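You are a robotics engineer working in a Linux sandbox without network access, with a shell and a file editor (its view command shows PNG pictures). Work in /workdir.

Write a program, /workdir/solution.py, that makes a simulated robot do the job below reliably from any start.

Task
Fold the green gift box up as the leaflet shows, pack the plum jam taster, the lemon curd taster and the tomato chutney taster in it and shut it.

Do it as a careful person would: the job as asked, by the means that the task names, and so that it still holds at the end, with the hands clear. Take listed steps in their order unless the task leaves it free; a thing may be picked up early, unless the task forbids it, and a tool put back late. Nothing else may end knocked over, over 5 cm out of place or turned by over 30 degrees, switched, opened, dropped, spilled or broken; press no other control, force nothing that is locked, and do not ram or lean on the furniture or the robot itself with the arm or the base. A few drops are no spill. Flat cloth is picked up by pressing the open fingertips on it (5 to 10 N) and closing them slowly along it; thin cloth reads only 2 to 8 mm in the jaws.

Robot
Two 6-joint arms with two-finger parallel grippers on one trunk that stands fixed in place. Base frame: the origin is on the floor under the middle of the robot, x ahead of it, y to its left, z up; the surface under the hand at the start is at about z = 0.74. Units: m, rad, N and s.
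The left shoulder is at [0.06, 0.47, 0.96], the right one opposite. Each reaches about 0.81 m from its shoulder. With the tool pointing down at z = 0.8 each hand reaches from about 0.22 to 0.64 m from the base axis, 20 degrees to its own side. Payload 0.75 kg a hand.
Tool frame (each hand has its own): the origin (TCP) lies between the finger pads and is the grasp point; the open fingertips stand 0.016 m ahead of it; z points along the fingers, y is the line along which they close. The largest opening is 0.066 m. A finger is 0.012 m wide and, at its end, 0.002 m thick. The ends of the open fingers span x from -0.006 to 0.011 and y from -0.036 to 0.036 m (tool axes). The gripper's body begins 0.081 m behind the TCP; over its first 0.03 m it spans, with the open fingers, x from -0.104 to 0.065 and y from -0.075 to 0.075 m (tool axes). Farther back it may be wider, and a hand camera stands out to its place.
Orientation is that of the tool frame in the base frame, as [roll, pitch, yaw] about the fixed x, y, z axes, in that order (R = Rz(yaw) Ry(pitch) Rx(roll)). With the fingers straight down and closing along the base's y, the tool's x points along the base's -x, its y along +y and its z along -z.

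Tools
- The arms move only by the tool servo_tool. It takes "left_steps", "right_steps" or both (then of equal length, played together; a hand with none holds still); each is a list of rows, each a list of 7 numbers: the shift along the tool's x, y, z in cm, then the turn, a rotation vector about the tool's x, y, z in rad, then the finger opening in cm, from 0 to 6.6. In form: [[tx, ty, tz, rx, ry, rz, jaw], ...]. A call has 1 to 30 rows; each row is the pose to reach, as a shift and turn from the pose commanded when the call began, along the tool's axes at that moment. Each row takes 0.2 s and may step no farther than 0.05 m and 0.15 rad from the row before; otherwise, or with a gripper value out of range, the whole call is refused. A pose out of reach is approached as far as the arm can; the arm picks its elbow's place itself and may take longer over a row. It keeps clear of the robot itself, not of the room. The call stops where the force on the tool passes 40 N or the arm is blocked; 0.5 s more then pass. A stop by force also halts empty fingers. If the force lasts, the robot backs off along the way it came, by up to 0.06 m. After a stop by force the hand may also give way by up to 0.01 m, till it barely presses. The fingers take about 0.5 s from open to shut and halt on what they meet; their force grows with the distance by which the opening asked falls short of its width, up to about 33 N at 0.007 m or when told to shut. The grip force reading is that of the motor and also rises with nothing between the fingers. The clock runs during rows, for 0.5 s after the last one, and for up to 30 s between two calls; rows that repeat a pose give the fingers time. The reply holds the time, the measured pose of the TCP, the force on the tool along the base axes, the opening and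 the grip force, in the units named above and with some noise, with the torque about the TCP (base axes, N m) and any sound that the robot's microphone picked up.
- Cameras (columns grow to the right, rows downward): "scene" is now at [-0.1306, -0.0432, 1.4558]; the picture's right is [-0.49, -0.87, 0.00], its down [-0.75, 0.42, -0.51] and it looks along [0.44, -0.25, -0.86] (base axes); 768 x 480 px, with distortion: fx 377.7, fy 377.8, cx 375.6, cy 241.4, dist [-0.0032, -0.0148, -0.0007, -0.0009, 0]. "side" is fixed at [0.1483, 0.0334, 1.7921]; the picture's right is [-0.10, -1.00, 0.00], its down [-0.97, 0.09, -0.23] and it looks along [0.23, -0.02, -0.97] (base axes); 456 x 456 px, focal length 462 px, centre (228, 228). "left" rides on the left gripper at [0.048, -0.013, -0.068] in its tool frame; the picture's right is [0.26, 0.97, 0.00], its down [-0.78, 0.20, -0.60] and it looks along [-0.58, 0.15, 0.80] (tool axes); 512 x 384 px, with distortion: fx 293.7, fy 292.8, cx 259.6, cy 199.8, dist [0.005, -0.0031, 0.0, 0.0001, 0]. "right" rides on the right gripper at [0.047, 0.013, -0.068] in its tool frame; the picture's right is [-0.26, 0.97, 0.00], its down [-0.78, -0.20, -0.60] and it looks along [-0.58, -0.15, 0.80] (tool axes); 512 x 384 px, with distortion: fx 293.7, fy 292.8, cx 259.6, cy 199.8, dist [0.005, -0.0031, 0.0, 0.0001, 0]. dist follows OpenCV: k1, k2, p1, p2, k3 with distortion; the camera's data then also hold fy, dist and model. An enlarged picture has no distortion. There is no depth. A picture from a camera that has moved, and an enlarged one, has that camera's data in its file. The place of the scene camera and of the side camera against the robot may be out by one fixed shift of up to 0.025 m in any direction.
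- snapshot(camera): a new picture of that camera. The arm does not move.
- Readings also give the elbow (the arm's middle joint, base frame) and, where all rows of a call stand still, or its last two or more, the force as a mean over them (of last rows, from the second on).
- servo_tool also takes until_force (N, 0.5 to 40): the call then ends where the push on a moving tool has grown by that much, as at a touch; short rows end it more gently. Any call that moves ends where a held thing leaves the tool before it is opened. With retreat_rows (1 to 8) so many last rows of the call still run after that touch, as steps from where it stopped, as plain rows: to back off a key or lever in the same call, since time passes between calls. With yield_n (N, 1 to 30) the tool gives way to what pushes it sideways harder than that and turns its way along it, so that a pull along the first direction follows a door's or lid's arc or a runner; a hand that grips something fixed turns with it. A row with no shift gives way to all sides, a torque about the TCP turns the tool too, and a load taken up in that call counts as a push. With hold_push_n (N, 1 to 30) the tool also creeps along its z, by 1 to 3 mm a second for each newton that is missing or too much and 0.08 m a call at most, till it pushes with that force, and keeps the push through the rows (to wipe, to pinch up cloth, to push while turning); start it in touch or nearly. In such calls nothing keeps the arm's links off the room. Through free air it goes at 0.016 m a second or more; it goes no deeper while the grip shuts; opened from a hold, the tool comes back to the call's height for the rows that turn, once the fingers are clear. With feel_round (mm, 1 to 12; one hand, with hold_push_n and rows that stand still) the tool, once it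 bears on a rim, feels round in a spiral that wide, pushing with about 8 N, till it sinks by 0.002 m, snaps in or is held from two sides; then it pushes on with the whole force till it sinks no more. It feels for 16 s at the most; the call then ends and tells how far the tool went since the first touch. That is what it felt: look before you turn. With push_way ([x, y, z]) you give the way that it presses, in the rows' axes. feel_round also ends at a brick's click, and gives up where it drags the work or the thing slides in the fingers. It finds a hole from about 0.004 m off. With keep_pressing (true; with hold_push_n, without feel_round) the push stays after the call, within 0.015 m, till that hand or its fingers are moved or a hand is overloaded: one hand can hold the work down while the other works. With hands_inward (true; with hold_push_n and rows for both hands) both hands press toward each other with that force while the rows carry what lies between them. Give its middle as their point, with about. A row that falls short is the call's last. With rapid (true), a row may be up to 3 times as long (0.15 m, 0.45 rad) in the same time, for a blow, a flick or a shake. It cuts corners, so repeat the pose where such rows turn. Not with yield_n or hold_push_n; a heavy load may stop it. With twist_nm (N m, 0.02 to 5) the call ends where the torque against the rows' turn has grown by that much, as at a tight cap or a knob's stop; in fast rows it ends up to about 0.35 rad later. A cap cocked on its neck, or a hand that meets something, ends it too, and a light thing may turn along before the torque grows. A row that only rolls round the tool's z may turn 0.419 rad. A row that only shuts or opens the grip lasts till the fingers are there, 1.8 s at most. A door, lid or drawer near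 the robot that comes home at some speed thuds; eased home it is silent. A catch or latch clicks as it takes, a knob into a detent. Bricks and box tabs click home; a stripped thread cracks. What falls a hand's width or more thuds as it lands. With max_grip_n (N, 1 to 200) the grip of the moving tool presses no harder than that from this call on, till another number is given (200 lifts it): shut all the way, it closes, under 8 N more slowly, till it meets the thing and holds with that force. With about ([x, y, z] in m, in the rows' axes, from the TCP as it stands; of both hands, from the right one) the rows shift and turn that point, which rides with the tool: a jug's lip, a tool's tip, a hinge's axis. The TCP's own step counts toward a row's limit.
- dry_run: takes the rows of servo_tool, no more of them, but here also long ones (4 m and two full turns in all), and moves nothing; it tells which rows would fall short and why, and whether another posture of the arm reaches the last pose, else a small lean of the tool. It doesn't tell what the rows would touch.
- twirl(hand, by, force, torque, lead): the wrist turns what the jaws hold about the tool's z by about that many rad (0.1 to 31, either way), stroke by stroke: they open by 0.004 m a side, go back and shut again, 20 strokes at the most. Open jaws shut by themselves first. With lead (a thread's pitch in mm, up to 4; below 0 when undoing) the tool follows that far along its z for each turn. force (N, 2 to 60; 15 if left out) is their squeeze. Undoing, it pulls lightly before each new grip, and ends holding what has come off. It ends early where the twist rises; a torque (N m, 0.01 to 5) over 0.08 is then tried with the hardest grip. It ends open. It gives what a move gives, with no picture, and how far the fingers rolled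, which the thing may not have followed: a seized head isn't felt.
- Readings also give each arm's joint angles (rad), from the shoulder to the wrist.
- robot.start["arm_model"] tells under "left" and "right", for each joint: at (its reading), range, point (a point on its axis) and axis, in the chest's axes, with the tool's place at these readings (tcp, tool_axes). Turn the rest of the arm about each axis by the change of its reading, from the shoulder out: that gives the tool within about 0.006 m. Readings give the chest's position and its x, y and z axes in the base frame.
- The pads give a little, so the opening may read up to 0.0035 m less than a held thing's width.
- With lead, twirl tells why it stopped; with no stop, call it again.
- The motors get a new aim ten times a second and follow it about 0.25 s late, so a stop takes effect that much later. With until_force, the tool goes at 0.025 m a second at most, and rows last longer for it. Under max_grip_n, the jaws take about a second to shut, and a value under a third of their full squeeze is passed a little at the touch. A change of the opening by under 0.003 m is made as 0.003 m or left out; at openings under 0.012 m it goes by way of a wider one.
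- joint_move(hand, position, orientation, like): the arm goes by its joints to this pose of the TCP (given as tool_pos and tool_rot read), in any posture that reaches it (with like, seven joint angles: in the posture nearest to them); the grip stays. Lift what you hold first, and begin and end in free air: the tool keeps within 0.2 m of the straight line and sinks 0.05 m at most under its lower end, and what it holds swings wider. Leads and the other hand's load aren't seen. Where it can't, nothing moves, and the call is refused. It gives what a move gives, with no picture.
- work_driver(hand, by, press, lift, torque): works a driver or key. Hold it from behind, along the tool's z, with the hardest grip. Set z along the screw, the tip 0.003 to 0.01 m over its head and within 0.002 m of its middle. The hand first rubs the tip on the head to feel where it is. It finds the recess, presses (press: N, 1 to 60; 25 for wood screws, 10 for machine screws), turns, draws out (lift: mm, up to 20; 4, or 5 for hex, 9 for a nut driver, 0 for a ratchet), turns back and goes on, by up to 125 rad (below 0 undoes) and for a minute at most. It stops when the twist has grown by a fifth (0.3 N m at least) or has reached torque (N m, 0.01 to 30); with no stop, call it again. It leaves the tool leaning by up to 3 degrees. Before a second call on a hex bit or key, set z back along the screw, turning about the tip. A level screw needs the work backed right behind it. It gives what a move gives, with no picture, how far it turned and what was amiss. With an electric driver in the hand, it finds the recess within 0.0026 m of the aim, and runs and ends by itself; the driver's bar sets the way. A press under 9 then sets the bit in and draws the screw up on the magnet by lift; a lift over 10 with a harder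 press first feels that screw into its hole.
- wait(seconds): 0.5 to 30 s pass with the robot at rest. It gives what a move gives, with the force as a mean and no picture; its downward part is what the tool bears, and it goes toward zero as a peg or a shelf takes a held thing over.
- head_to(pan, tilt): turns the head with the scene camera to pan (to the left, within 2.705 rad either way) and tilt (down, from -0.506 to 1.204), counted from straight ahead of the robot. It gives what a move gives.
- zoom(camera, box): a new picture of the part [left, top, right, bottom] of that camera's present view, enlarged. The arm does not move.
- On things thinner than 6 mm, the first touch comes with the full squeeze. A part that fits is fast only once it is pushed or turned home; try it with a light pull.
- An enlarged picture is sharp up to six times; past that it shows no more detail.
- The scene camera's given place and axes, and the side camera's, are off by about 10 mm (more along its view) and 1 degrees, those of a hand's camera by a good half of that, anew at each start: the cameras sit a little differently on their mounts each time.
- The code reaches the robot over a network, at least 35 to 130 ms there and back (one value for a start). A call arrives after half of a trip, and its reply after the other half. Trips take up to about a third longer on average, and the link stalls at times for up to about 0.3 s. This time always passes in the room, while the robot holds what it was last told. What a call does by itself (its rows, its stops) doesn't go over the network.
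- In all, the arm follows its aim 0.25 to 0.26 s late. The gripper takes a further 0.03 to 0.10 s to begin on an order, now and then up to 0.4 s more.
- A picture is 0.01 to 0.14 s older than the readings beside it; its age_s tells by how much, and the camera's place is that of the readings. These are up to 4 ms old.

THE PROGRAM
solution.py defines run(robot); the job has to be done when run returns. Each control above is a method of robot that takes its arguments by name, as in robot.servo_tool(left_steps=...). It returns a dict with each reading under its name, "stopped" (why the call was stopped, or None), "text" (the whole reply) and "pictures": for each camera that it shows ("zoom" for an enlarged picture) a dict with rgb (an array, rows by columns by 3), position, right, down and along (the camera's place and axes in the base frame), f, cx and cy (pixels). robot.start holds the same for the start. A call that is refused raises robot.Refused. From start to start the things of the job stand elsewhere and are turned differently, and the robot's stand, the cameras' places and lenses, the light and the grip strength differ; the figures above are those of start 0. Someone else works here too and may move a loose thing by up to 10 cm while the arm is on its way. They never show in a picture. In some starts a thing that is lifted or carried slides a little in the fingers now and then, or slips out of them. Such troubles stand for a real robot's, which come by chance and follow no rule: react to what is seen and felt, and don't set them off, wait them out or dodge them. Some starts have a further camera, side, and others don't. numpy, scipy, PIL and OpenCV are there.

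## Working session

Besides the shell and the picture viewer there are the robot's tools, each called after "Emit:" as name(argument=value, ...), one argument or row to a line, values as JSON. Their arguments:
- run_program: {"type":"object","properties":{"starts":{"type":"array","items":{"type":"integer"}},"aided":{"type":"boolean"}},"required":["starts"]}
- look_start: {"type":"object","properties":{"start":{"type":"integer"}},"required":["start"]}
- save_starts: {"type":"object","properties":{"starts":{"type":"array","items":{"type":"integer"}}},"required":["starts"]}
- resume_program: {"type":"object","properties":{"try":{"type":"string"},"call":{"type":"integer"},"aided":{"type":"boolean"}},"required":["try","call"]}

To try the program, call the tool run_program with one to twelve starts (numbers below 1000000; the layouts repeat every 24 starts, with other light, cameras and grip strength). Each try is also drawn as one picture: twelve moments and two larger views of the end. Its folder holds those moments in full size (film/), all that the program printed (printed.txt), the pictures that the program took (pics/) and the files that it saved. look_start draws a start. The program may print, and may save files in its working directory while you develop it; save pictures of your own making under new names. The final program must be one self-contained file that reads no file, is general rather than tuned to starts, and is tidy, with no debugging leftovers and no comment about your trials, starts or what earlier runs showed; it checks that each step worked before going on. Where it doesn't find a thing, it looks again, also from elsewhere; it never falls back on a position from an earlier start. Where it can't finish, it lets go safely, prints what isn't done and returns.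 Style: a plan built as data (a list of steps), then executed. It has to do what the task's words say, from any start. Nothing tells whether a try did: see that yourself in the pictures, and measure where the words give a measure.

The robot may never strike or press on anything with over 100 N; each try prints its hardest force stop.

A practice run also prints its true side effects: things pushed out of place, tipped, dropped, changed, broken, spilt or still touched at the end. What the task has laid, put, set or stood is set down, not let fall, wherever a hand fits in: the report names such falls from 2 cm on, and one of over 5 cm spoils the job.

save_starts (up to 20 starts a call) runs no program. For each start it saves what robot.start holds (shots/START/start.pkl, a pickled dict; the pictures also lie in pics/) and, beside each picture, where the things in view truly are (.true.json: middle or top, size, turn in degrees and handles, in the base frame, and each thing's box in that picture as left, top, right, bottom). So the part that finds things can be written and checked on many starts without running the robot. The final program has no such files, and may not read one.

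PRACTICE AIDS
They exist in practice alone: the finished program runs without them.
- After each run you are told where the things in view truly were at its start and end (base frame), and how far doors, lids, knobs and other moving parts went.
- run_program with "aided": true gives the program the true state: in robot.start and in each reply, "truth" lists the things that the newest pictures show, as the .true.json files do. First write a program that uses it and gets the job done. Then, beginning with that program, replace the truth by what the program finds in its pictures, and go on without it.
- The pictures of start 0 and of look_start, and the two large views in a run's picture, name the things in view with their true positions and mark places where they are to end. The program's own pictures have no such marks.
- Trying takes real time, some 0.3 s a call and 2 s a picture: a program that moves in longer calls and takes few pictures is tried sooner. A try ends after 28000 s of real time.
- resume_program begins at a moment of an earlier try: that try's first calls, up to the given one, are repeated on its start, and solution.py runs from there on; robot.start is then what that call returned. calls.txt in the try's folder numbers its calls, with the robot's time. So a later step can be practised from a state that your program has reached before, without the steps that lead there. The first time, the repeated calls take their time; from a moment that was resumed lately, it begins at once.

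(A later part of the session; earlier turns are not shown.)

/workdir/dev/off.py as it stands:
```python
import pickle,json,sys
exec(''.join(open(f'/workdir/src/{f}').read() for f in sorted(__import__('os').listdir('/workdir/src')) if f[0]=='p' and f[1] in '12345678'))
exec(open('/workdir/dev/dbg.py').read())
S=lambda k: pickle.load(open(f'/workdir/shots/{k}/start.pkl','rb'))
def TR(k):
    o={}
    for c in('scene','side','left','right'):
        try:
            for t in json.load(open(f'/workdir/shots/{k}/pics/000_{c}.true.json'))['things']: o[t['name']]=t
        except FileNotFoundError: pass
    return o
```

```bash
cd /workdir; cat src/p1_base.py src/p4_rig.py
```

```text
import itertools
import re

import cv2
import numpy as np
from scipy.ndimage import map_coordinates
from scipy.sparse.csgraph import shortest_path
from scipy.spatial import cKDTree
from scipy.spatial.transform import Rotation

inv = np.linalg.inv
norm = np.linalg.norm
HANDS = ("left", "right")
TABLE = 740.0
MOUNT = (177.0, 833.0)  # x and z of the top front edge of the plate that bears the arms
LEAFLET = (560.0, 1080.0)  # x and z of the top front edge of the space that is left to the leaflet


class Failed(Exception):
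    """A step could not be done."""


# ---------------------------------------------------------------- geometry (mm)

def sind(a):
    return np.sin(np.radians(a))


def cosd(a):
    return np.cos(np.radians(a))


def unit(v):
    v = np.asarray(v, float)
    return v / norm(v)


def spin(vector):
    """Rotation matrix of a rotation vector."""
    return cv2.Rodrigues(np.asarray(vector, float))[0]


def rotvec(R):
    return Rotation.from_matrix(R).as_rotvec()


def pose(R=np.eye(3), p=(0, 0, 0)):
    T = np.eye(4)
    T[:3, :3], T[:3, 3] = R, p
    return T


def twist(x):
    return pose(spin(x[3:]), x[:3])


def flat_pose(x, y, yaw):
    """Pose on the table; yaw in degrees."""
    return pose(spin([0, 0, np.radians(yaw)]), (x, y, TABLE))


def yaw_of(T):
    return np.degrees(np.arctan2(T[1, 0], T[0, 0]))


def hinged(point, axis, degrees):
    """The motion that turns about a line."""
    R = spin(np.asarray(axis, float) * np.radians(degrees))
    return pose(R, point - R @ point)


def carry(T, points):
    return np.asarray(points, float) @ T[:3, :3].T + T[:3, 3]


def blend(A, B, t):
    return pose(A[:3, :3] @ spin(t * rotvec(A[:3, :3].T @ B[:3, :3])), (1 - t) * A[:3, 3] + t * B[:3, 3])


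def apart(A, B):
    return norm(A[:3, 3] - B[:3, 3]), norm(rotvec(A[:3, :3].T @ B[:3, :3]))


def solve_robust(residual, start, prior, scale, rounds=3):
    """Gauss-Newton with Cauchy weights; prior is the spread of each unknown about zero."""
    x = np.array(start, float)
    for _ in range(rounds):
        r = residual(x)
        J = np.array([(residual(x + e * prior * 1e-3) - r) / 1e-3 for e in np.eye(len(x))]).T
        w = 1 / (1 + (r / scale) ** 2) / scale ** 2
        H = J.T @ (J * w[:, None]) + np.eye(len(x))
        x -= prior * np.linalg.solve(H, J.T @ (w * r) + x / prior)
    return x, prior * np.sqrt(np.diag(inv(H)))


# ---------------------------------------------------------------- the arms

TIP = np.array([3.3, 0.0, 16.0])
JOINTS = [0, 1, 3, 4, 5, 6]
PARKED = np.array([-0.1, -0.35, 1.9, 0.0, 1.55, -0.1])
STIFFNESS = np.array([50.0, 265.0, 227.0, 20.0, 45.0, 10.0])


class Arm:
    """Kinematics of one arm, with its calibration and a model of its soft, sticky joints."""

    def __init__(self, name, start):
        model = start["arm_model"][name]
        chest = np.array(start["chest position"])
        self.name = name
        self.zero = np.array(model["at"])[JOINTS]
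        self.limits = np.array(model["range"])[JOINTS]
        self.points = 1000 * (np.array(model["point"])[JOINTS] + chest)
        self.axes = np.array([unit(a) for a in np.array(model["axis"])[JOINTS]])
        self.home = pose(spin(rotvec(np.array(model["tool_axes"]).T)), 1000 * (model["tcp"] + chest))
        self.offset = np.zeros(6)
        self.droop = np.zeros(6)
        self.mount = np.eye(4)
        self.learnt = np.zeros((2, 6))
        self.read(start)
        self.jaw = self.width
        self.resume()

    def chain(self, q):
        T, axes, points = np.eye(4), [], []
        for axis, point, angle in zip(self.axes, self.points, q - self.zero):
            axes.append(T[:3, :3] @ axis)
            points.append(T[:3, :3] @ point + T[:3, 3])
            R = spin(axis * angle)
            T = T @ pose(R, point - R @ point)
        return T @ self.home, np.array(axes), np.array(points)

    def weight(self, q):
        """Torque of the arm's own weight on each joint (N m)."""
        T, axes, p = self.chain(q)
        centres = np.array([p[0], 0.3 * p[1] + 0.7 * p[2], (p[2] + p[3]) / 2, (p[3] + p[4]) / 2,
                            (p[4] + p[5]) / 2, carry(T, (-14, 0, -100))])
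        force = 9.81e-3 * np.array([0, 0.79, 0.32, 0.41, 0.115, 0.7])
        lever = np.cumsum((centres * force[:, None])[::-1], 0)[::-1] - p * np.cumsum(force[::-1])[::-1, None]
        return lever[:, 0] * axes[:, 1] - lever[:, 1] * axes[:, 0]

    def balls(self, q):
        """Centres and radii of balls that cover the hand and the forearm; the first lies at a fingertip."""
        T, _, points = self.chain(q)
        half = self.width / 2
        hand = np.array([(x, side * y, z, r) for side in (1, -1) for x, y, z, r in (
            (3, half + 2, 10, 7), (0, half + 8, -18, 15), (0, half + 16, -55, 26), (0, 60, -78, 18))] + [
            (0, 0, -100, 42), (-83, 0, -98, 32), (52, 0, -80, 28), (0, 0, -160, 45)])
        forearm = np.linspace(points[4], points[2], 6)
        return np.vstack([carry(T, hand[:, :3]), forearm]), np.r_[hand[:, 3], np.full(6, 40)]

    def inverse(self, T, q):
        """Joint angles near q that give the nominal pose T, or None."""
        q = np.array(q, float)
        for _ in range(60):
            F, axes, points = self.chain(q)
            error = np.r_[(T[:3, 3] - F[:3, 3]) / 300, rotvec(T[:3, :3] @ F[:3, :3].T)]
            if np.abs(error).max() < 2e-5:
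                return q
            J = np.vstack([np.cross(axes, F[:3, 3] - points).T / 300, axes.T])
            step = np.linalg.solve(J.T @ J + 1e-5 * np.eye(6), J.T @ error)
            q += step * min(1, 0.3 / np.abs(step).max())
        return None

    def bend(self, q):
        return self.offset + self.droop * self.weight(q)

    def true_pose(self, q):
        return self.chain(q + self.bend(q))[0]

    def reach(self, T, near):
        """Joint readings at which the tool truly is at T, or None."""
        q = self.inverse(T, near + self.offset)
        if q is None:
            return None
        q = q - self.bend(q - self.offset)
        inside = np.all(q > self.limits[:, 0] + 0.02) and np.all(q < self.limits[:, 1] - 0.02)
        return q if inside else None

    def postures(self, T):
        """Both sets of joint angles, wrist flipped or not, that give the pose T."""
        wrist = carry(T, (0, 0, -200)) - self.points[0]
        for roll, turn in itertools.product((0.0, -1.2, 1.2), (0.0, -2.0, 2.0)):
            seed = np.array([self.zero[0], 0.4, 1.0, roll, 1.0, turn])
            now = self.chain(seed)[2][4] - self.points[0]
            seed[0] += np.arctan2(wrist[1], wrist[0]) - np.arctan2(now[1], now[0])
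            q = self.inverse(T, seed)
            if q is not None and 0 < q[2] < np.pi:
                flipped = q * (1, 1, 1, 1, -1, 1) + (0, 0, 0, np.pi, 0, np.pi)
                return [(angles + np.pi) % (2 * np.pi) - np.pi for angles in (q, flipped)]
        return []

    def posture(self, path):
        """Joint readings at the path's first pose from which all of it is easiest, or None."""
        best = (-np.inf, None)
        for q in self.postures(path[0]):
            track = [self.reach(path[0], q)]
            for A, B in zip(path, path[1:]):
                for t in np.linspace(0, 1, 2 + int(apart(A, B)[1] / 0.08))[1:]:
                    track.append(None if track[-1] is None else self.reach(blend(A, B, t), track[-1]))
            if track[-1] is not None:
                room = min((track - self.limits[:, 0]).min(), (self.limits[:, 1] - track).min(), 0.3)
                score = room - 0.01 * np.abs(track[0] - self.q).sum()
                best = max(best, (score, track[0]), key=lambda option: option[0])
        return best[1]

    def read(self, reply):
        key = self.name + "_"
        self.read_pose = pose(Rotation.from_euler("xyz", reply[key + "tool_rot"]).as_matrix(),
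                              1000 * np.array(reply[key + "tool_pos"]))
        self.q = np.array(reply[key + "joint angles"])[JOINTS]
        F, axes, points = self.chain(self.q)
        J = np.vstack([np.cross(axes, F[:3, 3] - points).T / 0.3, axes.T / 1e-3, np.eye(6) / 5e-4])
        error = np.r_[(self.read_pose[:3, 3] - F[:3, 3]) / 0.3,
                      rotvec(self.read_pose[:3, :3] @ F[:3, :3].T) / 1e-3, np.zeros(6)]
        self.q = self.q + np.linalg.lstsq(J, error, rcond=None)[0]
        self.pose = self.true_pose(self.q)
        self.width = 1000 * reply[key + "width"]
        self.force = np.array(reply.get(key + "mean force", reply[key + "force"]))

    def resume(self, commanded=None):
        """Take the present place as the one that is wanted."""
        self.commanded = self.read_pose if commanded is None else commanded
        self.want, self.goal = self.q.copy(), self.pose
        self.slip, self.push = np.zeros(6), np.zeros(3)

    def lead(self, q, slip, push):
        """How far the joints' aims must lie beyond q to get there and to press with push (N)."""
        T, axes, points = self.chain(q)
        pressing = np.cross(axes, carry(T, TIP) - points) @ push / 1000
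        weight = self.weight(q)
        sag = -np.array([0, 2.7, 3.1, 8, 8, 0]) * 1e-3 * weight
        load = np.abs(weight - pressing)
        friction = 1e-3 * (np.array([4.5, 1.0, 1.0, 3.0, 2.0, 4.5]) + np.array([1.5, 1.6, 2.3, 3, 3, 0]) * load)
        learnt = self.learnt[0] * (1 - slip) / 2 + self.learnt[1] * (1 + slip) / 2
        return sag + friction * slip + learnt + pressing / STIFFNESS

    def stiffness(self):
        """Force on the fingertips for each mm that they give way."""
        T, axes, points = self.chain(self.q)
        levers = np.cross(axes, carry(T, TIP) - points)
        return 1000 * inv(levers.T @ (levers / STIFFNESS[:, None]))

    def learn(self, before):
        """Refine the friction model from a move through free air."""
        moved = (np.abs(self.slip) > 0.95) & ((self.q - before) * self.slip > -1e-3)
        for j in np.flatnonzero(moved):
            side = int(self.slip[j] > 0)
            self.learnt[side, j] = np.clip(self.learnt[side, j] + 0.7 * (self.want[j] - self.q[j]), -0.012, 0.012)


# ---------------------------------------------------------------- moving and looking

def hand_pose(tip, pointing, closing, finger=0.0):
    """Tool pose with the fingertips' middle at tip; with finger, the point that far along closing is at tip."""
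    z = unit(pointing)
    y = unit(closing - z * np.dot(closing, z))
    R = np.c_[np.cross(y, z), y, z]
    return pose(R, tip - R @ (TIP + (0, finger, 0)))


def tip_of(T, finger=0.0):
    return carry(T, TIP + (0, finger, 0))


class Rig:
    """The robot with calibrated arms; poses are true poses in the base frame."""

    def __init__(self, robot):
        self.robot = robot
        self.arms = {name: Arm(name, robot.start) for name in HANDS}
        self.scene = View(robot.start["pictures"]["scene"])
        self.scene_error = np.eye(4)
        self.reply = robot.start
        self.obstacle = np.zeros((1, 3))

    def note(self, reply):
        self.reply = reply
        for arm in self.arms.values():
            arm.read(reply)
        return reply

    def look(self, hand):
        arm = self.arms[hand]
        view = View(self.robot.snapshot(camera=hand)["pictures"][hand])
        view.q, view.width, view.read_pose = arm.q, arm.width, arm.read_pose
        view.pose = arm.pose @ arm.mount
        return view

    def look_around(self):
        self.scene = View(self.robot.snapshot(camera="scene")["pictures"]["scene"])
        self.scene.pose = self.scene.given @ self.scene_error
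        return self.scene

    def look_at(self, points):
        """An enlarged picture of the scene camera that holds these points."""
        height, width = self.scene.rgb.shape[:2]
        pixels = self.scene.project(points)
        low, high = pixels.min(0), pixels.max(0)
        half = max((high - low)[0] / width, (high - low)[1] / height, 1 / 6) * np.array([width, height]) / 2
        half = np.minimum(half, (width / 2, height / 2))
        middle = np.clip((low + high) / 2, half, (width, height) - half)
        box = [float(c) for c in (*(middle - half), *(middle + half))]
        view = View(self.robot.zoom(camera="scene", box=box)["pictures"]["zoom"])
        view.pose = view.given @ self.scene_error
        return view

    def turn_head(self, point):
        offset = np.asarray(point) - (-120, 0, 1460)
        self.note(self.robot.head_to(pan=float(np.arctan2(offset[1], offset[0])),
                                     tilt=float(min(1.2, np.arctan2(-offset[2], norm(offset[:2]))))))
        return self.look_around()

    def swing(self, hand, q):
        """Go to these joint angles by the joints."""
        arm = self.arms[hand]
        T = arm.chain(q)[0]
        self.note(self.robot.joint_move(
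            hand=hand, position=list(T[:3, 3] / 1000), like=list(np.insert(q, 2, 0.0)),
            orientation=list(Rotation.from_matrix(T[:3, :3]).as_euler("xyz"))))
        arm.resume(None if self.reply["stopped"] else T)

    def swing_costs(self, hand, stops):
        """For each pair of joint poses, the way's length plus a charge for coming near anything."""
        arm, other = self.arms[hand], self.arms[HANDS[hand == "left"]]
        things, (others, sizes) = cKDTree(self.obstacle), other.balls(other.q)
        costs = np.zeros((len(stops), len(stops)))
        for (i, a), (j, b) in itertools.combinations(enumerate(stops), 2):
            length = np.abs((b - a) * (1, 1, 1, 0.5, 0.5, 0.3)).max()
            way = [arm.balls(q) for q in np.linspace(a, b, 4 + int(length / 0.06))]
            centres, radii = np.array([balls[0] for balls in way]), way[0][1]
            x, z = centres[..., 0], centres[..., 2]
            room = np.min([things.query(centres)[0], z - TABLE - 40,
                           np.maximum(x - MOUNT[0], z - MOUNT[1]), np.maximum(LEAFLET[0] - x, z - LEAFLET[1]),
                           (norm(centres[:, :, None] - others, axis=-1) - sizes).min(-1)], 0)
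            near = np.maximum(0, 45 - (room - radii).min(1)) / 20
            costs[i, j] = costs[j, i] = 0.4 + length + 0.3 * np.sum(near[1:-1] ** 3)
        return costs

    def go_round(self, hand, goal):
        """Go to these joint angles by the way that keeps clear of the box, the room and the other arm."""
        arm = self.arms[hand]
        if np.abs(arm.q - goal).max() < 0.03:
            return
        stops = [arm.q, goal]
        for q in (arm.q, goal):
            stops += [q + (0, -0.5, 0, 0, 0, 0), q + (0, -0.5, 0.5, 0, 0, 0),
                      np.r_[q[0], PARKED[1:3], q[3:]], np.r_[PARKED[:3], q[3:]]]
        stops = np.clip(stops, arm.limits[:, 0] + 0.02, arm.limits[:, 1] - 0.02)
        costs, here = self.swing_costs(hand, stops), 0
        while here != 1:
            step = shortest_path(costs, indices=1, return_predecessors=True)[1][here]
            if step < 0:
                raise Failed(f"the {hand} arm finds no free way")
            try:
                self.swing(hand, stops[step])
                here = step
            except self.robot.Refused:
                costs[here, step] = costs[step, here] = 0

    def park(self, hand):
        self.go_round(hand, PARKED)

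    def travel(self, hand, path):
        """Go through free air to the first of these poses, in the posture that suits them all."""
        q = self.arms[hand].posture(path)
        if q is None:
            raise Failed(f"the {hand} hand can't reach {np.round(tip_of(path[-1]))}")
        self.go_round(hand, q)

    def rows_to(self, hand, last, target, count):
        """Rows of (pose, joint angles, opening, push) from the last one to an Aim; None if a joint would jump."""
        T0, q, jaw, push = last
        rows = []
        for t in np.arange(1, count + 1) / count:
            T = blend(T0, target.pose, t)
            before, q = q, self.arms[hand].reach(T, q)
            if q is None or np.abs(q - before).max() > 0.3:
                return None
            rows.append((T, q, jaw if target.jaw is None else jaw + t * (target.jaw - jaw), push + t * (target.push - push)))
        return rows

    def plan_rows(self, paths, pace):
        """Cut the hands' paths into rows, more of them where a wrist has to turn fast."""
        rows = {hand: [(arm.goal, arm.want, arm.jaw, arm.push)] for hand, arm in self.arms.items() if hand in paths}
        for aims in zip(*paths.values()):
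            gaps = [(*apart(rows[hand][-1][0], aim.pose), norm(aim.push - rows[hand][-1][3])) for hand, aim in zip(paths, aims)]
            count = int(np.ceil(max(max(d / pace, a / min(0.1, pace / 100), f / 4, 0.01) for d, a, f in gaps) - 1e-6))
            for finer in (1, 2, 4, 8):
                more = [self.rows_to(hand, rows[hand][-1], aim, finer * count) for hand, aim in zip(paths, aims)]
                if all(more):
                    break
            else:
                raise Failed(f"a hand can't get to {np.round(tip_of(aims[more.index(None)].pose))}")
            for hand, new in zip(paths, more):
                rows[hand] += new
        return {hand: own[1:] for hand, own in rows.items()}

    def send(self, orders, holding):
        """Give the hands their rows of (commanded pose, opening); card that slides out of the jaws doesn't end them."""
        while any(orders.values()):
            gaps = [apart(self.arms[hand].commanded, rows[0][0]) for hand, rows in orders.items()]
            count = 1 + int(max(max(d / 48, a / 0.14) for d, a in gaps))
            steps = {}
            for hand, rows in orders.items():
                origin = self.arms[hand].commanded
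                rows[:0] = [(blend(origin, rows[0][0], t / count), rows[0][1]) for t in range(1, count)]
                shifts = [(inv(origin) @ T, jaw) for T, jaw in rows[:30]]
                steps[hand + "_steps"] = [[*(T[:3, 3] / 10), *rotvec(T[:3, :3]), jaw / 10] for T, jaw in shifts]
            stopped = self.note(self.robot.servo_tool(**steps))["stopped"]
            slid = re.search(r"row (\d+).*held thing left", stopped or "")
            if stopped and (holding or not slid):
                for hand in orders:
                    self.arms[hand].resume()
                raise Failed(f"a move was {stopped}")
            for hand, rows in orders.items():
                arm = self.arms[hand]
                arm.commanded = arm.read_pose if stopped else rows[:30][-1][0]
                del rows[:int(slid[1]) - 1 if stopped else 30]

    def move(self, paths, pace=30.0, free=False, ease=0.001, holding=False):
        """Play the hands' paths (lists of Aim) together; pace is in mm a row."""
        orders, before = {hand: [] for hand in paths}, {hand: self.arms[hand].q for hand in paths}
        for hand, rows in self.plan_rows(paths, pace).items():
            arm = self.arms[hand]
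            for arm.goal, q, arm.jaw, arm.push in rows:
                arm.slip = np.clip(arm.slip + (q - arm.want) / ease, -1, 1)
                arm.want = q
                orders[hand].append((arm.chain(q + arm.lead(q, arm.slip, arm.push))[0], arm.jaw))
        self.send(orders, holding)
        for hand in paths if free else ():
            self.arms[hand].learn(before[hand])

    def miss(self, hand):
        arm = self.arms[hand]
        return tip_of(arm.pose) - tip_of(arm.goal)

    def settle(self, hands, tolerance=1.0, tries=3):
        """Correct free hands till they are where they were sent."""
        for _ in range(tries):
            off = [hand for hand in hands if norm(self.miss(hand)) > tolerance]
            if not off:
                return
            for hand in off:
                arm = self.arms[hand]
                error = arm.want - arm.q
                arm.slip = np.where(np.abs(error) > 0.001, np.sign(error), 0.8 * arm.slip)
            self.move({hand: [Aim(self.arms[hand].goal)] for hand in off}, free=True)

    def follow(self, paths, pace, limit, ways=1, tolerance=2.0):
        """Play paths against a load: where a hand trails, it adds up to limit (N) till it has caught up."""
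        loads = {hand: np.zeros(3) for hand in paths}
        for aims in zip(*paths.values()):
            for _ in range(4):
                self.move({hand: [Aim(aim.pose, aim.jaw, aim.push + loads[hand])]
                           for hand, aim in zip(paths, aims)}, pace)
                misses = {hand: ways * self.miss(hand) for hand in paths}
                for hand, miss in misses.items():
                    load = loads[hand] - 0.8 * ways * (self.arms[hand].stiffness() @ miss)
                    loads[hand] = load * min(1, limit / norm(load))
                if max(map(norm, misses.values())) < tolerance:
                    break


class Aim:
    """A pose to reach, with the opening (mm) and the force to press with (N, base axes)."""

    def __init__(self, pose, jaw=None, push=(0, 0, 0)):
        self.pose, self.jaw, self.push = pose, jaw, np.array(push, float)
```

```bash
cd /workdir; cat src/p2_vision.py src/p3_box.py src/p5_find.py src/p6_moves.py
```

```text
# ---------------------------------------------------------------- pictures

class View:
    """A picture with its camera; given is the camera's pose as the robot tells it."""

    def __init__(self, picture):
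        self.rgb = picture["rgb"]
        axes = np.c_[picture["right"], picture["down"], picture["along"]]
        self.given = pose(spin(rotvec(axes)), 1000 * np.array(picture["position"]))
        self.pose = self.given
        self.focal = np.array([picture["f"], picture.get("fy", picture["f"])])
        self.centre = np.array([picture["cx"], picture["cy"]])
        self.dist = picture.get("dist")
        smooth = cv2.GaussianBlur(self.rgb.astype(np.float32), (0, 0), 0.8)
        self.smooth = smooth
        self.green = (smooth[..., 1] - smooth[..., 0]) / (smooth.sum(-1) + 40)
        self.bright = smooth.max(-1)

    def pixels(self, points):
        """Where points, given in the camera's axes, show."""
        xy = points[..., :2] / np.maximum(points[..., 2:], 1.0)
        if self.dist is not None:
            k1, k2, p1, p2, _ = self.dist
            x, y = xy[..., 0], xy[..., 1]
            r2 = np.minimum(x * x + y * y, 2)
            gain = 1 + k1 * r2 + k2 * r2 * r2
            xy = np.stack([x * gain + 2 * p1 * x * y + p2 * (r2 + 2 * x * x),
                           y * gain + p1 * (r2 + 2 * y * y) + 2 * p2 * x * y], -1)
        return self.centre + self.focal * xy

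    def project(self, points):
        return self.pixels(carry(inv(self.pose), points))

    def on_level(self, pixels, z):
        """The points at height z that show at these pixels."""
        xy = (np.asarray(pixels, float) - self.centre) / self.focal
        for _ in range(3):
            xy = xy + (pixels - self.pixels(np.insert(xy, 2, 1, -1))) / self.focal
        rays = np.insert(xy, 2, 1, -1) @ self.pose[:3, :3].T
        return self.pose[:3, 3] + rays * (z - self.pose[2, 3]) / rays[..., 2:]

    def normals(self, points, along, outward):
        """Pixels of edge points (camera axes) and the edges' outward normals in the picture."""
        at = self.pixels(points)
        tangent = self.pixels(points + 0.1 * along) - at
        normal = np.c_[tangent[:, 1], -tangent[:, 0]] / (norm(tangent, axis=1)[:, None] + 1e-9)
        side = np.sum(normal * (self.pixels(points + 0.1 * outward) - at), 1)
        return at, normal * np.where(side < 0, -1, 1)[:, None]


def find_edges(channel, at, normal, reach, rate):
    """Search along each normal for the step that rate() likes best; gives its pixel and its score."""
    steps = np.arange(-reach - 3, reach + 3.1, 0.5)
    line = at[:, None] + steps[None, :, None] * normal[:, None]
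    profile = map_coordinates(channel, [line[..., 1], line[..., 0]], order=1, cval=np.nan)
    inside, outside = profile[:, :-12], profile[:, 12:]
    score = np.nan_to_num(rate(inside, outside, profile[:, 8:-4] - profile[:, 4:-8]))
    score = score * np.exp(-0.5 * (steps[6:-6] / reach) ** 2)
    rows, best = np.arange(len(at)), score.argmax(1)
    window = profile[rows[:, None], best[:, None] + np.arange(13)]
    share = (window - window[:, -1:]) / (window[:, :1] - window[:, -1:] + 1e-9)
    shift = np.nan_to_num(steps[best] - 0.25 + 0.5 * np.clip(share, 0, 1).sum(1))
    return at + shift[:, None] * normal, score[rows, best]


def card_to_wood(inside, outside, step):
    return -step / 0.02 * ((inside > 0.03) & (outside < -0.045))


def finger_to_light(inside, outside, step):
    return step / (inside + outside + 10) / 0.08 * ((inside < 60) & (outside > 1.5 * inside + 15))


def finger_edges(width):
    """Points on the fingertips' outline as a hand's camera sees it, with directions along and outward."""
    points, along, outward = [], [], []
    for side in (1, -1):
        outer = np.array([8.15, side * (width / 2 + 2.15), 16])
        inner = np.array([8.15, side * width / 2, 16])
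        back = np.array([-1.6, side * width / 2, 16])
        for a, b, out, n in ((outer, outer + 34 * np.array([0.21, side * 0.42, -1]), (1, 0, 0.3), 14),
                             (inner, back, (0, -side, 0.3), 8),
                             (back, back + 34 * np.array([-0.35, side * 0.09, -1]), (-1, -side, 0), 14)):
            for t in np.linspace(0.12, 0.88, n):
                points.append(a + t * (b - a))
                along.append(unit(b - a))
                outward.append(out)
    return np.array(points), np.array(along), np.array(outward, float)


def fit_mount(views):
    """The true pose of a hand's camera in its tool frame, from the outline of its own fingers."""
    nominal = inv(inv(views[0].read_pose) @ views[0].given)
    models = [finger_edges(view.width) for view in views]
    prior, x = np.array([3.5, 3.5, 7, 0.007, 0.007, 0.007]), np.zeros(6)
    for reach in (45, 30, 20, 10, 6, 4, 3):
        M, seen = twist(x) @ nominal, []
        for view, (points, along, outward) in zip(views, models):
            at, normal = view.normals(carry(M, points), along @ M[:3, :3].T, outward @ M[:3, :3].T)
            found, score = find_edges(view.bright, at, normal, reach, finger_to_light)
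            seen.append((view, points[score > 1], found[score > 1], normal[score > 1]))

        def residual(x):
            M = twist(x) @ nominal
            return np.concatenate([np.sum((v.pixels(carry(M, p)) - f) * n, 1) for v, p, f, n in seen])

        x, _ = solve_robust(residual, x, prior, max(0.7, reach / 4), 2)
    if np.sum(np.abs(residual(x)) < 0.7) < 30 * len(views):
        raise Failed("the fingers do not show clearly in the hand's camera")
    return inv(twist(x) @ nominal)


# ---------------------------------------------------------------- the box

CARD = 3.0
LEFT, RIGHT = 1, -1


class Panel:
    """A piece of the blank, in the flat blank's frame: u toward the lid, v to the left, z up."""

    def __init__(self, parent, point, axis, outline):
        self.parent, self.axis = parent, np.array(axis, float)
        self.point = np.array([*point, CARD / 2])
        outline = np.array(outline, float)
        after = np.roll(outline, -1, 0)
        area = np.sum(outline[:, 0] * after[:, 1] - outline[:, 1] * after[:, 0])
        self.outline = outline if area > 0 else outline[::-1]


def both_sides(half):
    return half + [(u, -v) for u, v in half[::-1]]


def make_panels():
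    panels = {
        "floor": Panel(None, (0, 0), (0, 0, 0), both_sides([(-56.5, 93.2), (56.5, 93.2)])),
        "front": Panel("floor", (-56.5, 0), (0, 1, 0), both_sides(
            [(-110.7, 2.5), (-113.5, 7.2), (-120.5, 10), (-120.5, 90), (-56.5, 90)])),
        "back": Panel("floor", (56.5, 0), (0, -1, 0), both_sides([(56.5, 90), (121.6, 90)])),
        "lid": Panel("back", (121.6, 0), (0, -1, 0), both_sides([(121.6, 82.2), (230.7, 82.2)])),
        "flap": Panel("lid", (230.7, 0), (0, -1, 0), both_sides(
            [(230.7, 77), (267.7, 77), (276, 75.3), (283.3, 70.6), (288, 63.4), (289.7, 55)])),
    }
    for side, name in ((LEFT, "left "), (RIGHT, "right ")):
        def add(key, parent, v, outline):
            panels[name + key] = Panel(parent, (0, side * v), (side, 0, 0), [(a, side * b) for a, b in outline])

        add("front ear", "front", 90, [(-118.5, 90), (-116.5, 117), (-102, 141.5), (-63.5, 141.5), (-60, 138), (-60, 90)])
        add("back ear", "back", 90, [(119.5, 90), (117.5, 117), (103, 141.5), (63.5, 141.5), (60, 138), (60, 90)])
        add("outer", "floor", 93.2, [(-57.5, 93.2), (-57.5, 158.3), (57.5, 158.3), (57.5, 93.2)])
        add("top", name + "outer", 158.3, [(-53.5, 158.3), (-53.5, 165.1), (53.5, 165.1), (53.5, 158.3)])
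        add("inner", name + "top", 165.1, [(-53.5, 165.1), (-51.3, 226.7), (51.3, 226.7), (53.5, 165.1)])
        add("wing", "lid", 82.2, [(124, 82.2), (125, 90), (129, 100), (136, 110), (146, 120), (159, 130),
                                  (170, 137.5), (204.5, 137.5), (224.5, 82.2)])
    return panels


PANELS = make_panels()


def frame(name, angles):
    """Where a panel has gone from its place in the flat blank, with the creases at these angles."""
    panel = PANELS[name]
    if panel.parent is None:
        return np.eye(4)
    return frame(panel.parent, angles) @ hinged(panel.point, panel.axis, angles.get(name, 0.0))


def within(outline, points):
    """Which points lie in a polygon."""
    a, b = outline, np.roll(outline, -1, 0)
    u, v = points[:, :1], points[:, 1:2]
    crossed = ((a[:, 1] > v) != (b[:, 1] > v)) & (
        u < a[:, 0] + (v - a[:, 1]) * (b[:, 0] - a[:, 0]) / (b[:, 1] - a[:, 1] + 1e-12))
    return crossed.sum(1) % 2 == 1


def rim_points(panel, step=4.0):
    """Points round a panel with the rim's direction and outward normal."""
    points, along = [], []
    for a, b in zip(panel.outline, np.roll(panel.outline, -1, 0)):
        count = int(round(norm(b - a) / step))
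        for t in (np.arange(count) + 0.5) / max(count, 1):
            points.append([*(a + t * (b - a)), CARD])
            along.append([*unit(b - a), 0])
    along = np.array(along)
    return np.array(points), along, np.cross(along, (0, 0, 1))


def blank_rim():
    """The part of the flat blank's rim that has bare table beside it."""
    points, along, outward = (np.vstack(part) for part in zip(*map(rim_points, PANELS.values())))
    covered = np.any([within(panel.outline, points + d * outward) for panel in PANELS.values() for d in (1, 4, 8)], 0)
    tabs = (np.abs(points[:, 1]) > 226) & (np.abs(np.abs(points[:, 0]) - 29) < 14)
    keep = ~covered & ~tabs
    return points[keep], along[keep], outward[keep]


BLANK_RIM = blank_rim()


def face_points(panel, step):
    """A grid of points in a panel's middle plane."""
    low, high = panel.outline.min(0), panel.outline.max(0)
    axes = [np.linspace(a + 1, b - 1, 2 + int((b - a) / step)) for a, b in zip(low, high)]
    grid = np.stack(np.meshgrid(*axes, CARD / 2), -1).reshape(-1, 3)
    return grid[within(panel.outline, grid)]


def box_points(B, angles):
    return np.vstack([carry(B @ frame(name, angles), face_points(panel, 10)) for name, panel in PANELS.items()])


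def fit_blank(view, T, reaches=(40, 30, 20, 12, 8, 5, 3, 3)):
    """Refine T, the flat blank's pose in the camera's axes; also gives the rim points that were found."""
    points, along, outward = BLANK_RIM
    depth = norm(T[:3, 3])
    x, prior = np.zeros(6), np.array([15, 15, 15, 0.04, 0.04, 0.04])
    for reach in reaches:
        M = twist(x) @ T
        in_camera = carry(M, points)
        at, normal = view.normals(in_camera, along @ M[:3, :3].T, outward @ M[:3, :3].T)
        found, score = find_edges(view.green, at, normal, reach, card_to_wood)
        good = (score > 1) & (in_camera[:, 2] > 0.1 * depth)
        seen = points[good], found[good], normal[good]

        def residual(x):
            return np.sum((view.pixels(carry(twist(x) @ T, seen[0])) - seen[1]) * seen[2], 1)

        x, _ = solve_robust(residual, x, prior, max(0.7, reach / 3))
    close = np.abs(residual(x)) < 1.2
    return twist(x) @ T, tuple(part[close] for part in seen)


def calibrate(arms, views, guess):
    """Fit the arms' joint errors and the blank's place to the hands' pictures of the flat blank."""
    spread = np.r_[[0.015] * 6, 1e-6, 0.0007, 0.002, 0.006, 0.006, 0.01]
    prior = np.r_[8, 8, 1.0, 0.02, np.tile(spread, len(arms))]
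    for arm in arms:
        for view in views[arm.name]:
            view.load = arm.weight(view.q)

    def unpack(x):
        return guess @ twist([x[0], x[1], x[2], 0, 0, x[3]]), x[4:].reshape(-1, 2, 6)

    def residual(x):
        blank, errors = unpack(x)
        parts = []
        for arm, (offset, droop) in zip(arms, errors):
            for view in views[arm.name]:
                camera = arm.chain(view.q + offset + droop * view.load)[0] @ arm.mount
                points, found, normal = view.rim
                parts.append(np.sum((view.pixels(carry(inv(camera) @ blank, points)) - found) * normal, 1) / 6)
        return np.concatenate(parts)

    x = np.zeros(len(prior))
    for scale in (3, 1, 0.5):
        x, _ = solve_robust(residual, x, prior, scale)
    blank, errors = unpack(x)
    for arm, (offset, droop) in zip(arms, errors):
        arm.offset, arm.droop = offset, droop
    return blank, 6 * np.median(np.abs(residual(x)))


# ---------------------------------------------------------------- finding things

class Chart:
    """The level z as a view shows it, seen from straight above."""

    def __init__(self, view, z, low, high, step):
        self.low, self.step = np.array(low, float), step
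        x, y = np.meshgrid(np.arange(low[0], high[0], step), np.arange(low[1], high[1], step))
        self.points = np.stack([x, y, np.full_like(x, z)], -1)
        self.pixels = view.project(self.points).astype(np.float32)

    def sample(self, image):
        return cv2.remap(image.astype(np.float32), self.pixels[..., 0], self.pixels[..., 1], cv2.INTER_LINEAR)


def find_blank(view):
    """Rough pose of the flat blank, or None."""
    chart = Chart(view, TABLE + CARD, (-200, -650), (1000, 850), 5.0)
    lit = view.bright > 50
    evidence = chart.sample(1.0 * (lit & (view.green > 0.03)) - (lit & (view.green < -0.045)))
    half, best = 64, (0, None)
    for yaw in np.arange(-180, 180, 3.0):
        shape = np.zeros((2 * half + 1, 2 * half + 1), np.uint8)
        for panel in PANELS.values():
            corners = panel.outline @ flat_pose(0, 0, yaw)[:2, :2].T / chart.step + half
            cv2.fillPoly(shape, [np.int32(16 * corners)], 1, shift=4)
        pattern = 2.0 * shape - cv2.dilate(shape, np.ones((9, 9), np.uint8))
        _, score, _, corner = cv2.minMaxLoc(cv2.matchTemplate(evidence, pattern.astype(np.float32), cv2.TM_CCORR))
        if score / shape.sum() > best[0]:
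            best = score / shape.sum(), flat_pose(*(chart.low + chart.step * (np.array(corner) + half)), yaw)
    return best[1] if best[0] > 0.5 else None


# ---------------------------------------------------------------- hand paths, in the box's frame

U, V, UP = np.eye(3)


def toward(tilt, azimuth):
    """A direction that leans by tilt from straight down."""
    return np.array([sind(tilt) * cosd(azimuth), sind(tilt) * sind(azimuth), -cosd(tilt)])


def fingertip(tip, pointing, closing, jaw, finger=0, push=(0, 0, 0)):
    """Aim for the middle of the fingertips, or with finger +1 or -1 for the tip on that side of closing."""
    return Aim(hand_pose(np.asarray(tip, float), pointing, np.asarray(closing, float), finger * jaw / 2), jaw, push)


def drawn_back(aim, back, up=0):
    return Aim(pose(p=(0, 0, up)) @ aim.pose @ pose(p=(0, 0, -back)), aim.jaw)


def mirrored(aim, side):
    """An aim made for the left side, on the given side."""
    M = np.diag([1.0, side, 1, 1])
    return Aim(M @ aim.pose @ M, aim.jaw, aim.push * (1, side, 1))


def fork(angle, depth, slant, lean, jaw=66, push=(0, 0, 0)):
    """From the left, one finger behind the back wall and the other before it."""
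    F = frame("back", {"back": angle})
    pointing = np.array([-cosd(lean) * sind(slant), -cosd(lean) * cosd(slant), sind(lean)])
    tip = carry(F, (102, 90 - depth, 0 if jaw else CARD / 2))
    tip[2] = max(tip[2], 2.6)
    return fingertip(tip, F[:3, :3] @ pointing, -F[:3, 2], jaw, 1, push)


def astride(F, point, pointing, inside, outside):
    """The fingertips that far inside and outside of a panel's middle plane, with the hand's camera on top."""
    pointing, normal = F[:3, :3] @ pointing, F[:3, 2]
    middle = carry(F, (*point, CARD / 2)) + normal * (inside - outside) / 2
    return fingertip(middle, pointing, normal * -np.sign(np.cross(normal, pointing)[2]), inside + outside)


def at_ear(wall, angle, along, inside, outside):
    """The left hand at the crease between a wall and its left ear."""
    end, radius, slant, lean = (1, 48, 19, 5) if wall == "back" else (-1, 42, 58, 0)
    pointing = -V * cosd(slant) - end * U * sind(slant) - UP * sind(lean)
    return astride(frame(wall, {wall: angle}), (end * (56.5 + radius), 90 + along), pointing, inside, outside)


def at_front_wall(angle, jaw):
    """The left hand astride the front wall."""
    return astride(frame("front", {"front": angle}), (-98, 25), U * cosd(15) - V * sind(15), jaw / 2, jaw / 2)


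def on_side_wall(outer, rolled, inset, tilt, lean, jaw=None, gap=0, force=0):
    """The left hand's upper finger on the left inner wall; with no jaw given, the other backs the outer wall."""
    F = frame("left inner", {"left outer": outer, "left top": rolled / 2, "left inner": rolled / 2})
    ray = lambda angle: V * cosd(angle) + UP * sind(angle)
    tip = carry(F, (5, 226.7, 0)) - inset * ray(max(outer + rolled, 114 - tilt)) + gap * V
    tip = tip + 2 * ray(-tilt) * (outer + rolled < 170)
    tip[2] = max(tip[2], 4.5)
    return fingertip(tip, U * sind(lean) - ray(90 - tilt) * cosd(lean), ray(-tilt),
                     (95 - tip[1]) / cosd(tilt) if jaw is None else jaw, -1, force * F[:3, 2])


class Edge:
    """A panel's free edge, worked by the outer finger of a hand that stands over it."""

    def __init__(self, hinge, outward, radius, roll):
        self.hinge, self.outward = np.array([*hinge, CARD / 2]), np.asarray(outward, float)
        self.radius, self.roll = radius, roll

    def ray(self, angle):
        return self.outward * cosd(angle) + UP * sind(angle)

    def finger(self, tip, tilt, jaw, push):
        return fingertip(tip, -self.ray(90 - tilt), self.roll * self.outward, jaw, self.roll, push)

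    def at_rim(self, angle, gap=0, clear=0, squeeze=0, down=0):
        """The fingertip against the rim, level with the panel's underside."""
        tip = self.hinge + (self.radius + gap) * self.ray(angle) + (clear - CARD / 2) * self.ray(angle + 90)
        return self.finger(tip, 8, 66, -squeeze * self.ray(angle) - down * UP)

    def behind(self, angle, gap=0, squeeze=0):
        """The fingertip a little way under the rim, or behind the panel once that is steep."""
        tilt, jaw = np.interp(angle, (70, 150), (15, 20)), np.interp(angle, (70, 150), (66, 40))
        rim = self.hinge + self.radius * self.ray(angle) - CARD / 2 * self.ray(angle + 90)
        tip = rim - 8 * self.ray(max(angle, 84 - tilt)) + gap * self.outward
        tip[2] = max(tip[2], 2.5)
        return self.finger(tip, tilt, jaw, -squeeze * self.ray(angle))


def pressing(place, side, tilt, azimuth, jaw, height=0, force=0):
    """Both fingertips side by side on the flat card, the hand leaning to its own side."""
    pointing = toward(tilt, -side * azimuth)
    return fingertip((*place, CARD + 5 * sind(tilt) + height), pointing, np.cross(UP, pointing), jaw, push=-force * UP)
```

```bash
cd /workdir; cat dev/geo.py; cat dev/e38.py; echo ------; cat dev/e39.py; echo -----; cat dev/e37.py; ls runs | tail -8; cat runs/062_start0/printed.txt | tail -30; ls runs/062_start0 runs/062_start0/pics | head -40
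```

```text
exec(open('/workdir/dev/off.py').read())
from scipy.spatial import cKDTree
def boxpts(x0,x1,y0,y1,z0,z1,step=6):
    g=[np.linspace(a,b,max(2,int(abs(b-a)/step)+1)) for a,b in((x0,x1),(y0,y1),(z0,z1))]
    return np.stack(np.meshgrid(*g),-1).reshape(-1,3)
def hand_parts(hand,w):
    P={}
    for sg,n in((1,'f+'),(-1,'f-')):
        L=[]
        for dd in np.r_[np.arange(0,30,1.5),np.arange(30,62,3.)]:
            xs=np.linspace(-1.6-0.35*dd,8.15+0.21*dd,5+int(dd/6)); ys=np.linspace(w/2+0.09*dd,w/2+2.15+0.42*dd,2+int(dd/8))
            L+=[(x,sg*y,16-dd) for x in xs for y in ys]
        L=np.array(L); P[n]=L[L[:,2]<10]; P['t'+n[1]]=L[L[:,2]>=10]
        P['b'+n[1]]=boxpts(-24,24,sg*(w/2+5),sg*(w/2+27),-44,-72,4)
    P['rail']=boxpts(-12,12,-75,75,-72,-85,4)
    P['body']=boxpts(-35,35,-40,40,-81,-200,6)
    P['d405']=np.r_[boxpts(-104,-62,-21,21,-81,-115,4),boxpts(-70,-30,-15,15,-95,-120,5)]
    s=-1 if hand=='left' else 1
    P['cube']=np.r_[boxpts(40,65,s*13-10,s*13+10,-68,-92,4),boxpts(20,50,s*13-4,s*13+4,-80,-95,5)]
    return P
def panel_dist(name,angles,pts):
    """distance of box-frame points to a panel (negative inside)"""
    p=carry(inv(frame(name,angles)),pts); o=PANELS[name].outline
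    dz=np.abs(p[:,2]-1.5)-1.5
    a,b=o,np.roll(o,-1,0); e=b-a
    t=np.clip(((p[:,None,:2]-a)*e).sum(-1)/(e*e).sum(-1),0,1)
    de=norm(p[:,None,:2]-(a+t[...,None]*e),axis=-1).min(1); de=np.where(within(o,p),-de,de)
    return np.where((de<0)&(dz<0),np.maximum(de,dz),np.hypot(np.maximum(de,0),np.maximum(dz,0)))
def ab(n): return ''.join(w[0] for w in n.split()) if ' ' in n else n
def clash(hand,T,w,angles,B,lim=6,leaf=575,other=None):
    """T in base frame"""
    out=[]
    for part,P in hand_parts(hand,w).items():
        W=carry(T,P); L=carry(inv(B),W); D={}
        for n in PANELS: D[ab(n)]=panel_dist(n,angles,L).min()
        D['table']=W[:,2].min()-TABLE
        D['slab']=np.maximum(W[:,0]-177,W[:,2]-833).min()
        D['leaf']=(leaf+0.25*(W[:,2]-TABLE)-W[:,0]).min()
        if other is not None: D['hand']=other.query(W)[0].min()-8
        hit=[f'{k}{v:.0f}' for k,v in D.items() if v<(lim if part[0]!='t' else 0.5)]
        if hit: out.append(part+':'+','.join(hit))
    return ' '.join(out)
def cloud(hand,T,w): return cKDTree(np.vstack([carry(T,P) for P in hand_parts(hand,w).values()]))
_arms={h:Arm(h,S(0)) for h in HANDS}
def check(hand,seq,B,other=None,lim=6,leaf=575):
    """seq of (tag, Aim, angles)"""
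    arm=_arms[hand]; q=None; w=66; prev=None
    for tag,aim,ang in seq:
        w=aim.jaw if aim.jaw is not None else w
        if q is None: q=arm.posture([a.pose for _,a,_ in seq[[x[0] for x in seq].index(tag):]])
        else:
            for t in np.linspace(0.1,1,10):
                q=arm.reach(blend(prev,aim.pose,t),q) if q is not None else None
        prev=aim.pose
        print(f'{tag:>8}',np.round(tip_of(inv(B)@aim.pose)).astype(int),'q',None if q is None else ' '.join(f'{a:.1f}' for a in q),clash(hand,aim.pose,w,ang,B,lim,leaf,other))
def draw(items,angles,B,eye=(-330,330,330),size=420,at=(0,20,60)):
    """items: (hand,T,w); returns image"""
    eye=np.array(eye,float); z=unit(np.array(at)-eye); x=unit(np.cross(z,(0,0,1.))); y=np.cross(z,x); R=np.array([x,y,z]); sc=size/420
    img=np.full((size,size,3),235,np.uint8); zb=np.full((size,size),1e9)
    def splat(P,col):
        c=(P-at)@R.T; px=np.round(c[:,:2]*sc+size/2).astype(int); o=np.argsort(-c[:,2]); px,dz=px[o],c[o,2]
        for dx in(0,1):
          for dy in(0,1):
            X,Y=px[:,0]+dx,px[:,1]+dy; g=(X>=0)&(X<size)&(Y>=0)&(Y<size); X,Y,D=X[g],Y[g],dz[g]; g=D<zb[Y,X]
            zb[Y[g],X[g]]=D[g]; img[Y[g],X[g]]=col
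    for n,p in PANELS.items():
        lo,hi=p.outline.min(0),p.outline.max(0); g=boxpts(lo[0],hi[0],lo[1],hi[1],1.5,1.5,1.2); g=g[within(p.outline,g)]
        F=frame(n,angles); k=0.5+0.5*abs(F[:3,2]@unit([0.3,0.5,0.8])); splat(carry(F,g),np.array([90,200,110])*k)
        splat(carry(F,rim_points(p,1)[0]),(0,60,0))
    for hand,T,w in items:
        for part,P in hand_parts(hand,w).items(): splat(carry(inv(B)@T,P),{'t':(255,0,0),'f':(60,60,60),'b':(110,110,110),'r':(0,0,200),'d':(200,120,0),'c':(160,0,160)}[part[0]])
    return img
def yields(aim,angles,name,parts=('f-','b-','t-'),hand='left',rng=np.arange(-60,30,2.)):
    P=hand_parts(hand,aim.jaw); L=carry(aim.pose,np.vstack([P[k] for k in parts]))
    for a in rng:
        if panel_dist(name,{**angles,name:a},L).min()<0: return a
def qs(h,aims,B):
    arm=_arms[h]; out=[]
    q=arm.posture([B@a.pose for a in aims])
    if q is None: q=arm.inverse(B@aims[0].pose,[0.8,1.0,1.3,1.7,0.8,-2.0])
    if q is None: return None
    prev=B@aims[0].pose
    for a in aims:
        for t in np.linspace(.1,1,10):
            q=arm.inverse(blend(prev,B@a.pose,t),q)
            if q is None: return None
            out.append(q)
        prev=B@a.pose
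    out=np.array(out); return f'q1<{out[:,1].max():.2f} '+' '.join(f'{out[:,j].min():.1f}..{out[:,j].max():.1f}' for j in(3,4,5))
def run(robot):
    d,robot=load('053_start0',136,robot); tb(d); press(d,'right',(28,-70),48,84,16,H=(-3,0,0))
    front_wall(d); tb(d); snap(d,'front'); save(d,robot,'front')
    ear(d,'left','front'); tb(d); snap(d,'lfe')
    ear(d,'left','back'); snap(d,'lbe'); lift(d,'right'); park(d,'right'); tb(d); save(d,robot,'left ears')
    carry_box(d,flat_pose(345,225,-13)); tb(d); snap(d,'C'); save(d,robot,'C')
    press(d,'left',(-5,30),25,90,40); ear(d,'right','front'); snap(d,'rfe'); ear(d,'right','back'); tb(d); snap(d,'rbe')
    side1(d,'right'); park(d,'right'); snap(d,'side1'); lift(d,'left'); tb(d); save(d,robot,'side1')
    carry_box(d,flat_pose(335,120,0)); park(d,'left'); true_box(d); snap(d,'D'); save(d,robot,'D')
------
def run(robot):
    d,robot=load('054_start0',142,robot); hand='left'; F=5
    for v,P,H in((-30,24,0),(-55,30,-3)):
        tb(d); E=Edge((-56.5,v),-U,64,-1)
        R=d.rig.arms['right']; d.go(right=[Aim(R.goal,None,(H,0,-P))]); print('R',R.force)
        goto(d,hand,E.at_rim(0,5,120),E.at_rim(0),E.at_rim(50))
        play(d,hand,[E.at_rim(0,5,8)],settle=True)
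        play(d,hand,[E.at_rim(0,4,0.3)],pace=3)
        play(d,hand,[E.at_rim(0,0,0.3,1,1),E.at_rim(0,0,0.3,3,1),E.at_rim(0,0,0.3,F,1)],pace=1)
        for a in(2.5,6,10,14,18,22,26,31,37,43):
            play(d,hand,[E.at_rim(a,squeeze=F)],pace=1.5,ease=0.008)
            T=truth_box(d.rig.reply)[0]; fw=angles_now(d)['front']; p=tip_of(inv(T)@d.rig.arms[hand].pose,-33)-E.hinge
            print(a,'fw',fw,'r,n',round(p@E.ray(fw),1),round(p@E.ray(fw+90),1),'v',round(p[1]),'F',np.round(d.rig.arms[hand].force),'box',round((inv(d.B)@T)[0,3]))
            if a>9 and fw<2: break
        play(d,hand,[E.at_rim(a,10),drawn_back(E.at_rim(a,10),0,60)])
        if fw>2: break
-----
def run(robot):
    d,robot=load('051_start0',70,robot)
    press(d,'right',(12,-50),42,52,60); back_wall(d,flat_pose(375,224,0)); park(d,'left'); true_box(d); save(d,robot,'B')
    press(d,'right',(28,-70),48,84,16); front_wall(d); tb(d)
    ear(d,'left','front'); ear(d,'left','back'); lift(d,'right'); park(d,'right'); tb(d); save(d,robot,'left ears')
    carry_box(d,flat_pose(345,225,-13)); tb(d); save(d,robot,'C')
    press(d,'left',(-5,30),25,90,40); ear(d,'right','front'); ear(d,'right','back'); tb(d)
    side1(d,'right'); park(d,'right'); lift(d,'left'); tb(d); save(d,robot,'side1')
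    carry_box(d,flat_pose(335,120,0)); park(d,'left'); true_box(d); save(d,robot,'D'); d.look((0,0,60),230)
055_start0
056_start0
057_start0
058_start0
059_start0
060_start0
061_start0
062_start0
pin 16 30 [ 3.   3.9 29.6]
hook front 14.2 15.0 0.2 1.0 1.0
hook front 15.5 16.5 4.5 12.1 67.3
dwelt w44 [  3 -30  49] miss [ 3.2 -0.4  1.5] push [ 1  0 -6] F 8 31 box [4 0 1] -1 0 bw=71.5 fw=132.7 l=0.3 lfe=0.1 rbe=0.0 rfe=-1.4 rlw=0.0
out w66 [-55 -30 150] miss [ 2.5 -2.1  2.9] push [0 0 0] F 2 32 box [4 0 1] -1 0 bw=71.5 fw=78.3 l=0.3 rbe=0.0 rfe=-1.1 rlw=0.0
CK 182 front
over w14 [-55  71  44] miss [0.5 0.1 0.7] push [0 0 0] F 4 32 box [ 1 -1  1] -1 0 fw=81.5 lfe=0.3
out w55 [-50 157 164] miss [2.6 1.5 1.6] push [0 0 0] F 2 32 box [ 1 -1  1] -1 0 fw=78.3 l=0.3 lfe=0.3 llw=-0.2
Traceback (most recent call last):
  File "solution.py", line 1116, in run
    ear(d,'left','front'); tb(d); snap(d,'lfe')
    ~~~^^^^^^^^^^^^^^^^^^
  File "solution.py", line 1047, in ear
    dwell(d); play(d,hand,out+[drawn_back(out[-1],10,110)],pace=12); n('out'); need(d,**{K[1]:75})
                                                                               ~~~~^^^^^^^^^^^^^^^
  File "solution.py", line 1010, in need
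    if d.ang[NAMES[k]]<v: raise Failed(f'{k}={d.ang[NAMES[k]]}')
                          ^^^^^^^^^^^^^^^^^^^^^^^^^^^^^^^^^^^^^^
<run_path>.Failed: lfe=0.3
runs/062_start0:
calls.txt
ck182.pkl
film
film.png
pics
printed.txt
snap182_front.pkl
solution.py

runs/062_start0/pics:
220_zoom.json
220_zoom.png
```

```bash
cd /workdir; cat runs/062_start0/calls.txt | tail -50 | cut -c1-160; ls runs/062_start0/film
```

```text
157 248.9 s servo_tool
158 250.1 s servo_tool
159 251.2 s joint_move
160 252.6 s servo_tool
161 253.4 s servo_tool
162 255.8 s servo_tool
163 261.2 s servo_tool
164 266.8 s wait
165 269.4 s servo_tool
166 270.2 s servo_tool
167 270.9 s servo_tool
168 271.7 s servo_tool
169 274.1 s servo_tool
170 278.3 s servo_tool
171 281.7 s servo_tool
172 282.8 s servo_tool
173 283.6 s servo_tool
174 284.4 s servo_tool
175 286.1 s servo_tool
176 287.3 s servo_tool
177 288.1 s servo_tool
178 288.8 s servo_tool
179 289.6 s servo_tool
180 298.2 s wait
181 302.4 s servo_tool
182 302.5 s zoom
183 303.9 s joint_move
184 307.1 s joint_move
185 308.4 s servo_tool
186 309.2 s servo_tool
187 310.0 s servo_tool
188 311.2 s servo_tool
189 312.6 s servo_tool
190 313.4 s servo_tool
191 314.6 s servo_tool
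192 315.6 s servo_tool
193 316.8 s servo_tool
194 317.6 s servo_tool
195 318.8 s servo_tool
196 321.3 s wait
197 323.9 s servo_tool
198 324.7 s servo_tool
199 325.5 s servo_tool
200 327.3 s servo_tool
201 328.3 s servo_tool
202 329.4 s servo_tool
203 331.3 s servo_tool
204 332.1 s servo_tool
205 340.7 s wait
206 345.1 s servo_tool
00_201s.png
01_212s.png
02_225s.png
03_238s.png
04_251s.png
05_267s.png
06_267s.png
07_282s.png
08_298s.png
09_315s.png
10_331s.png
11_345s.png
```

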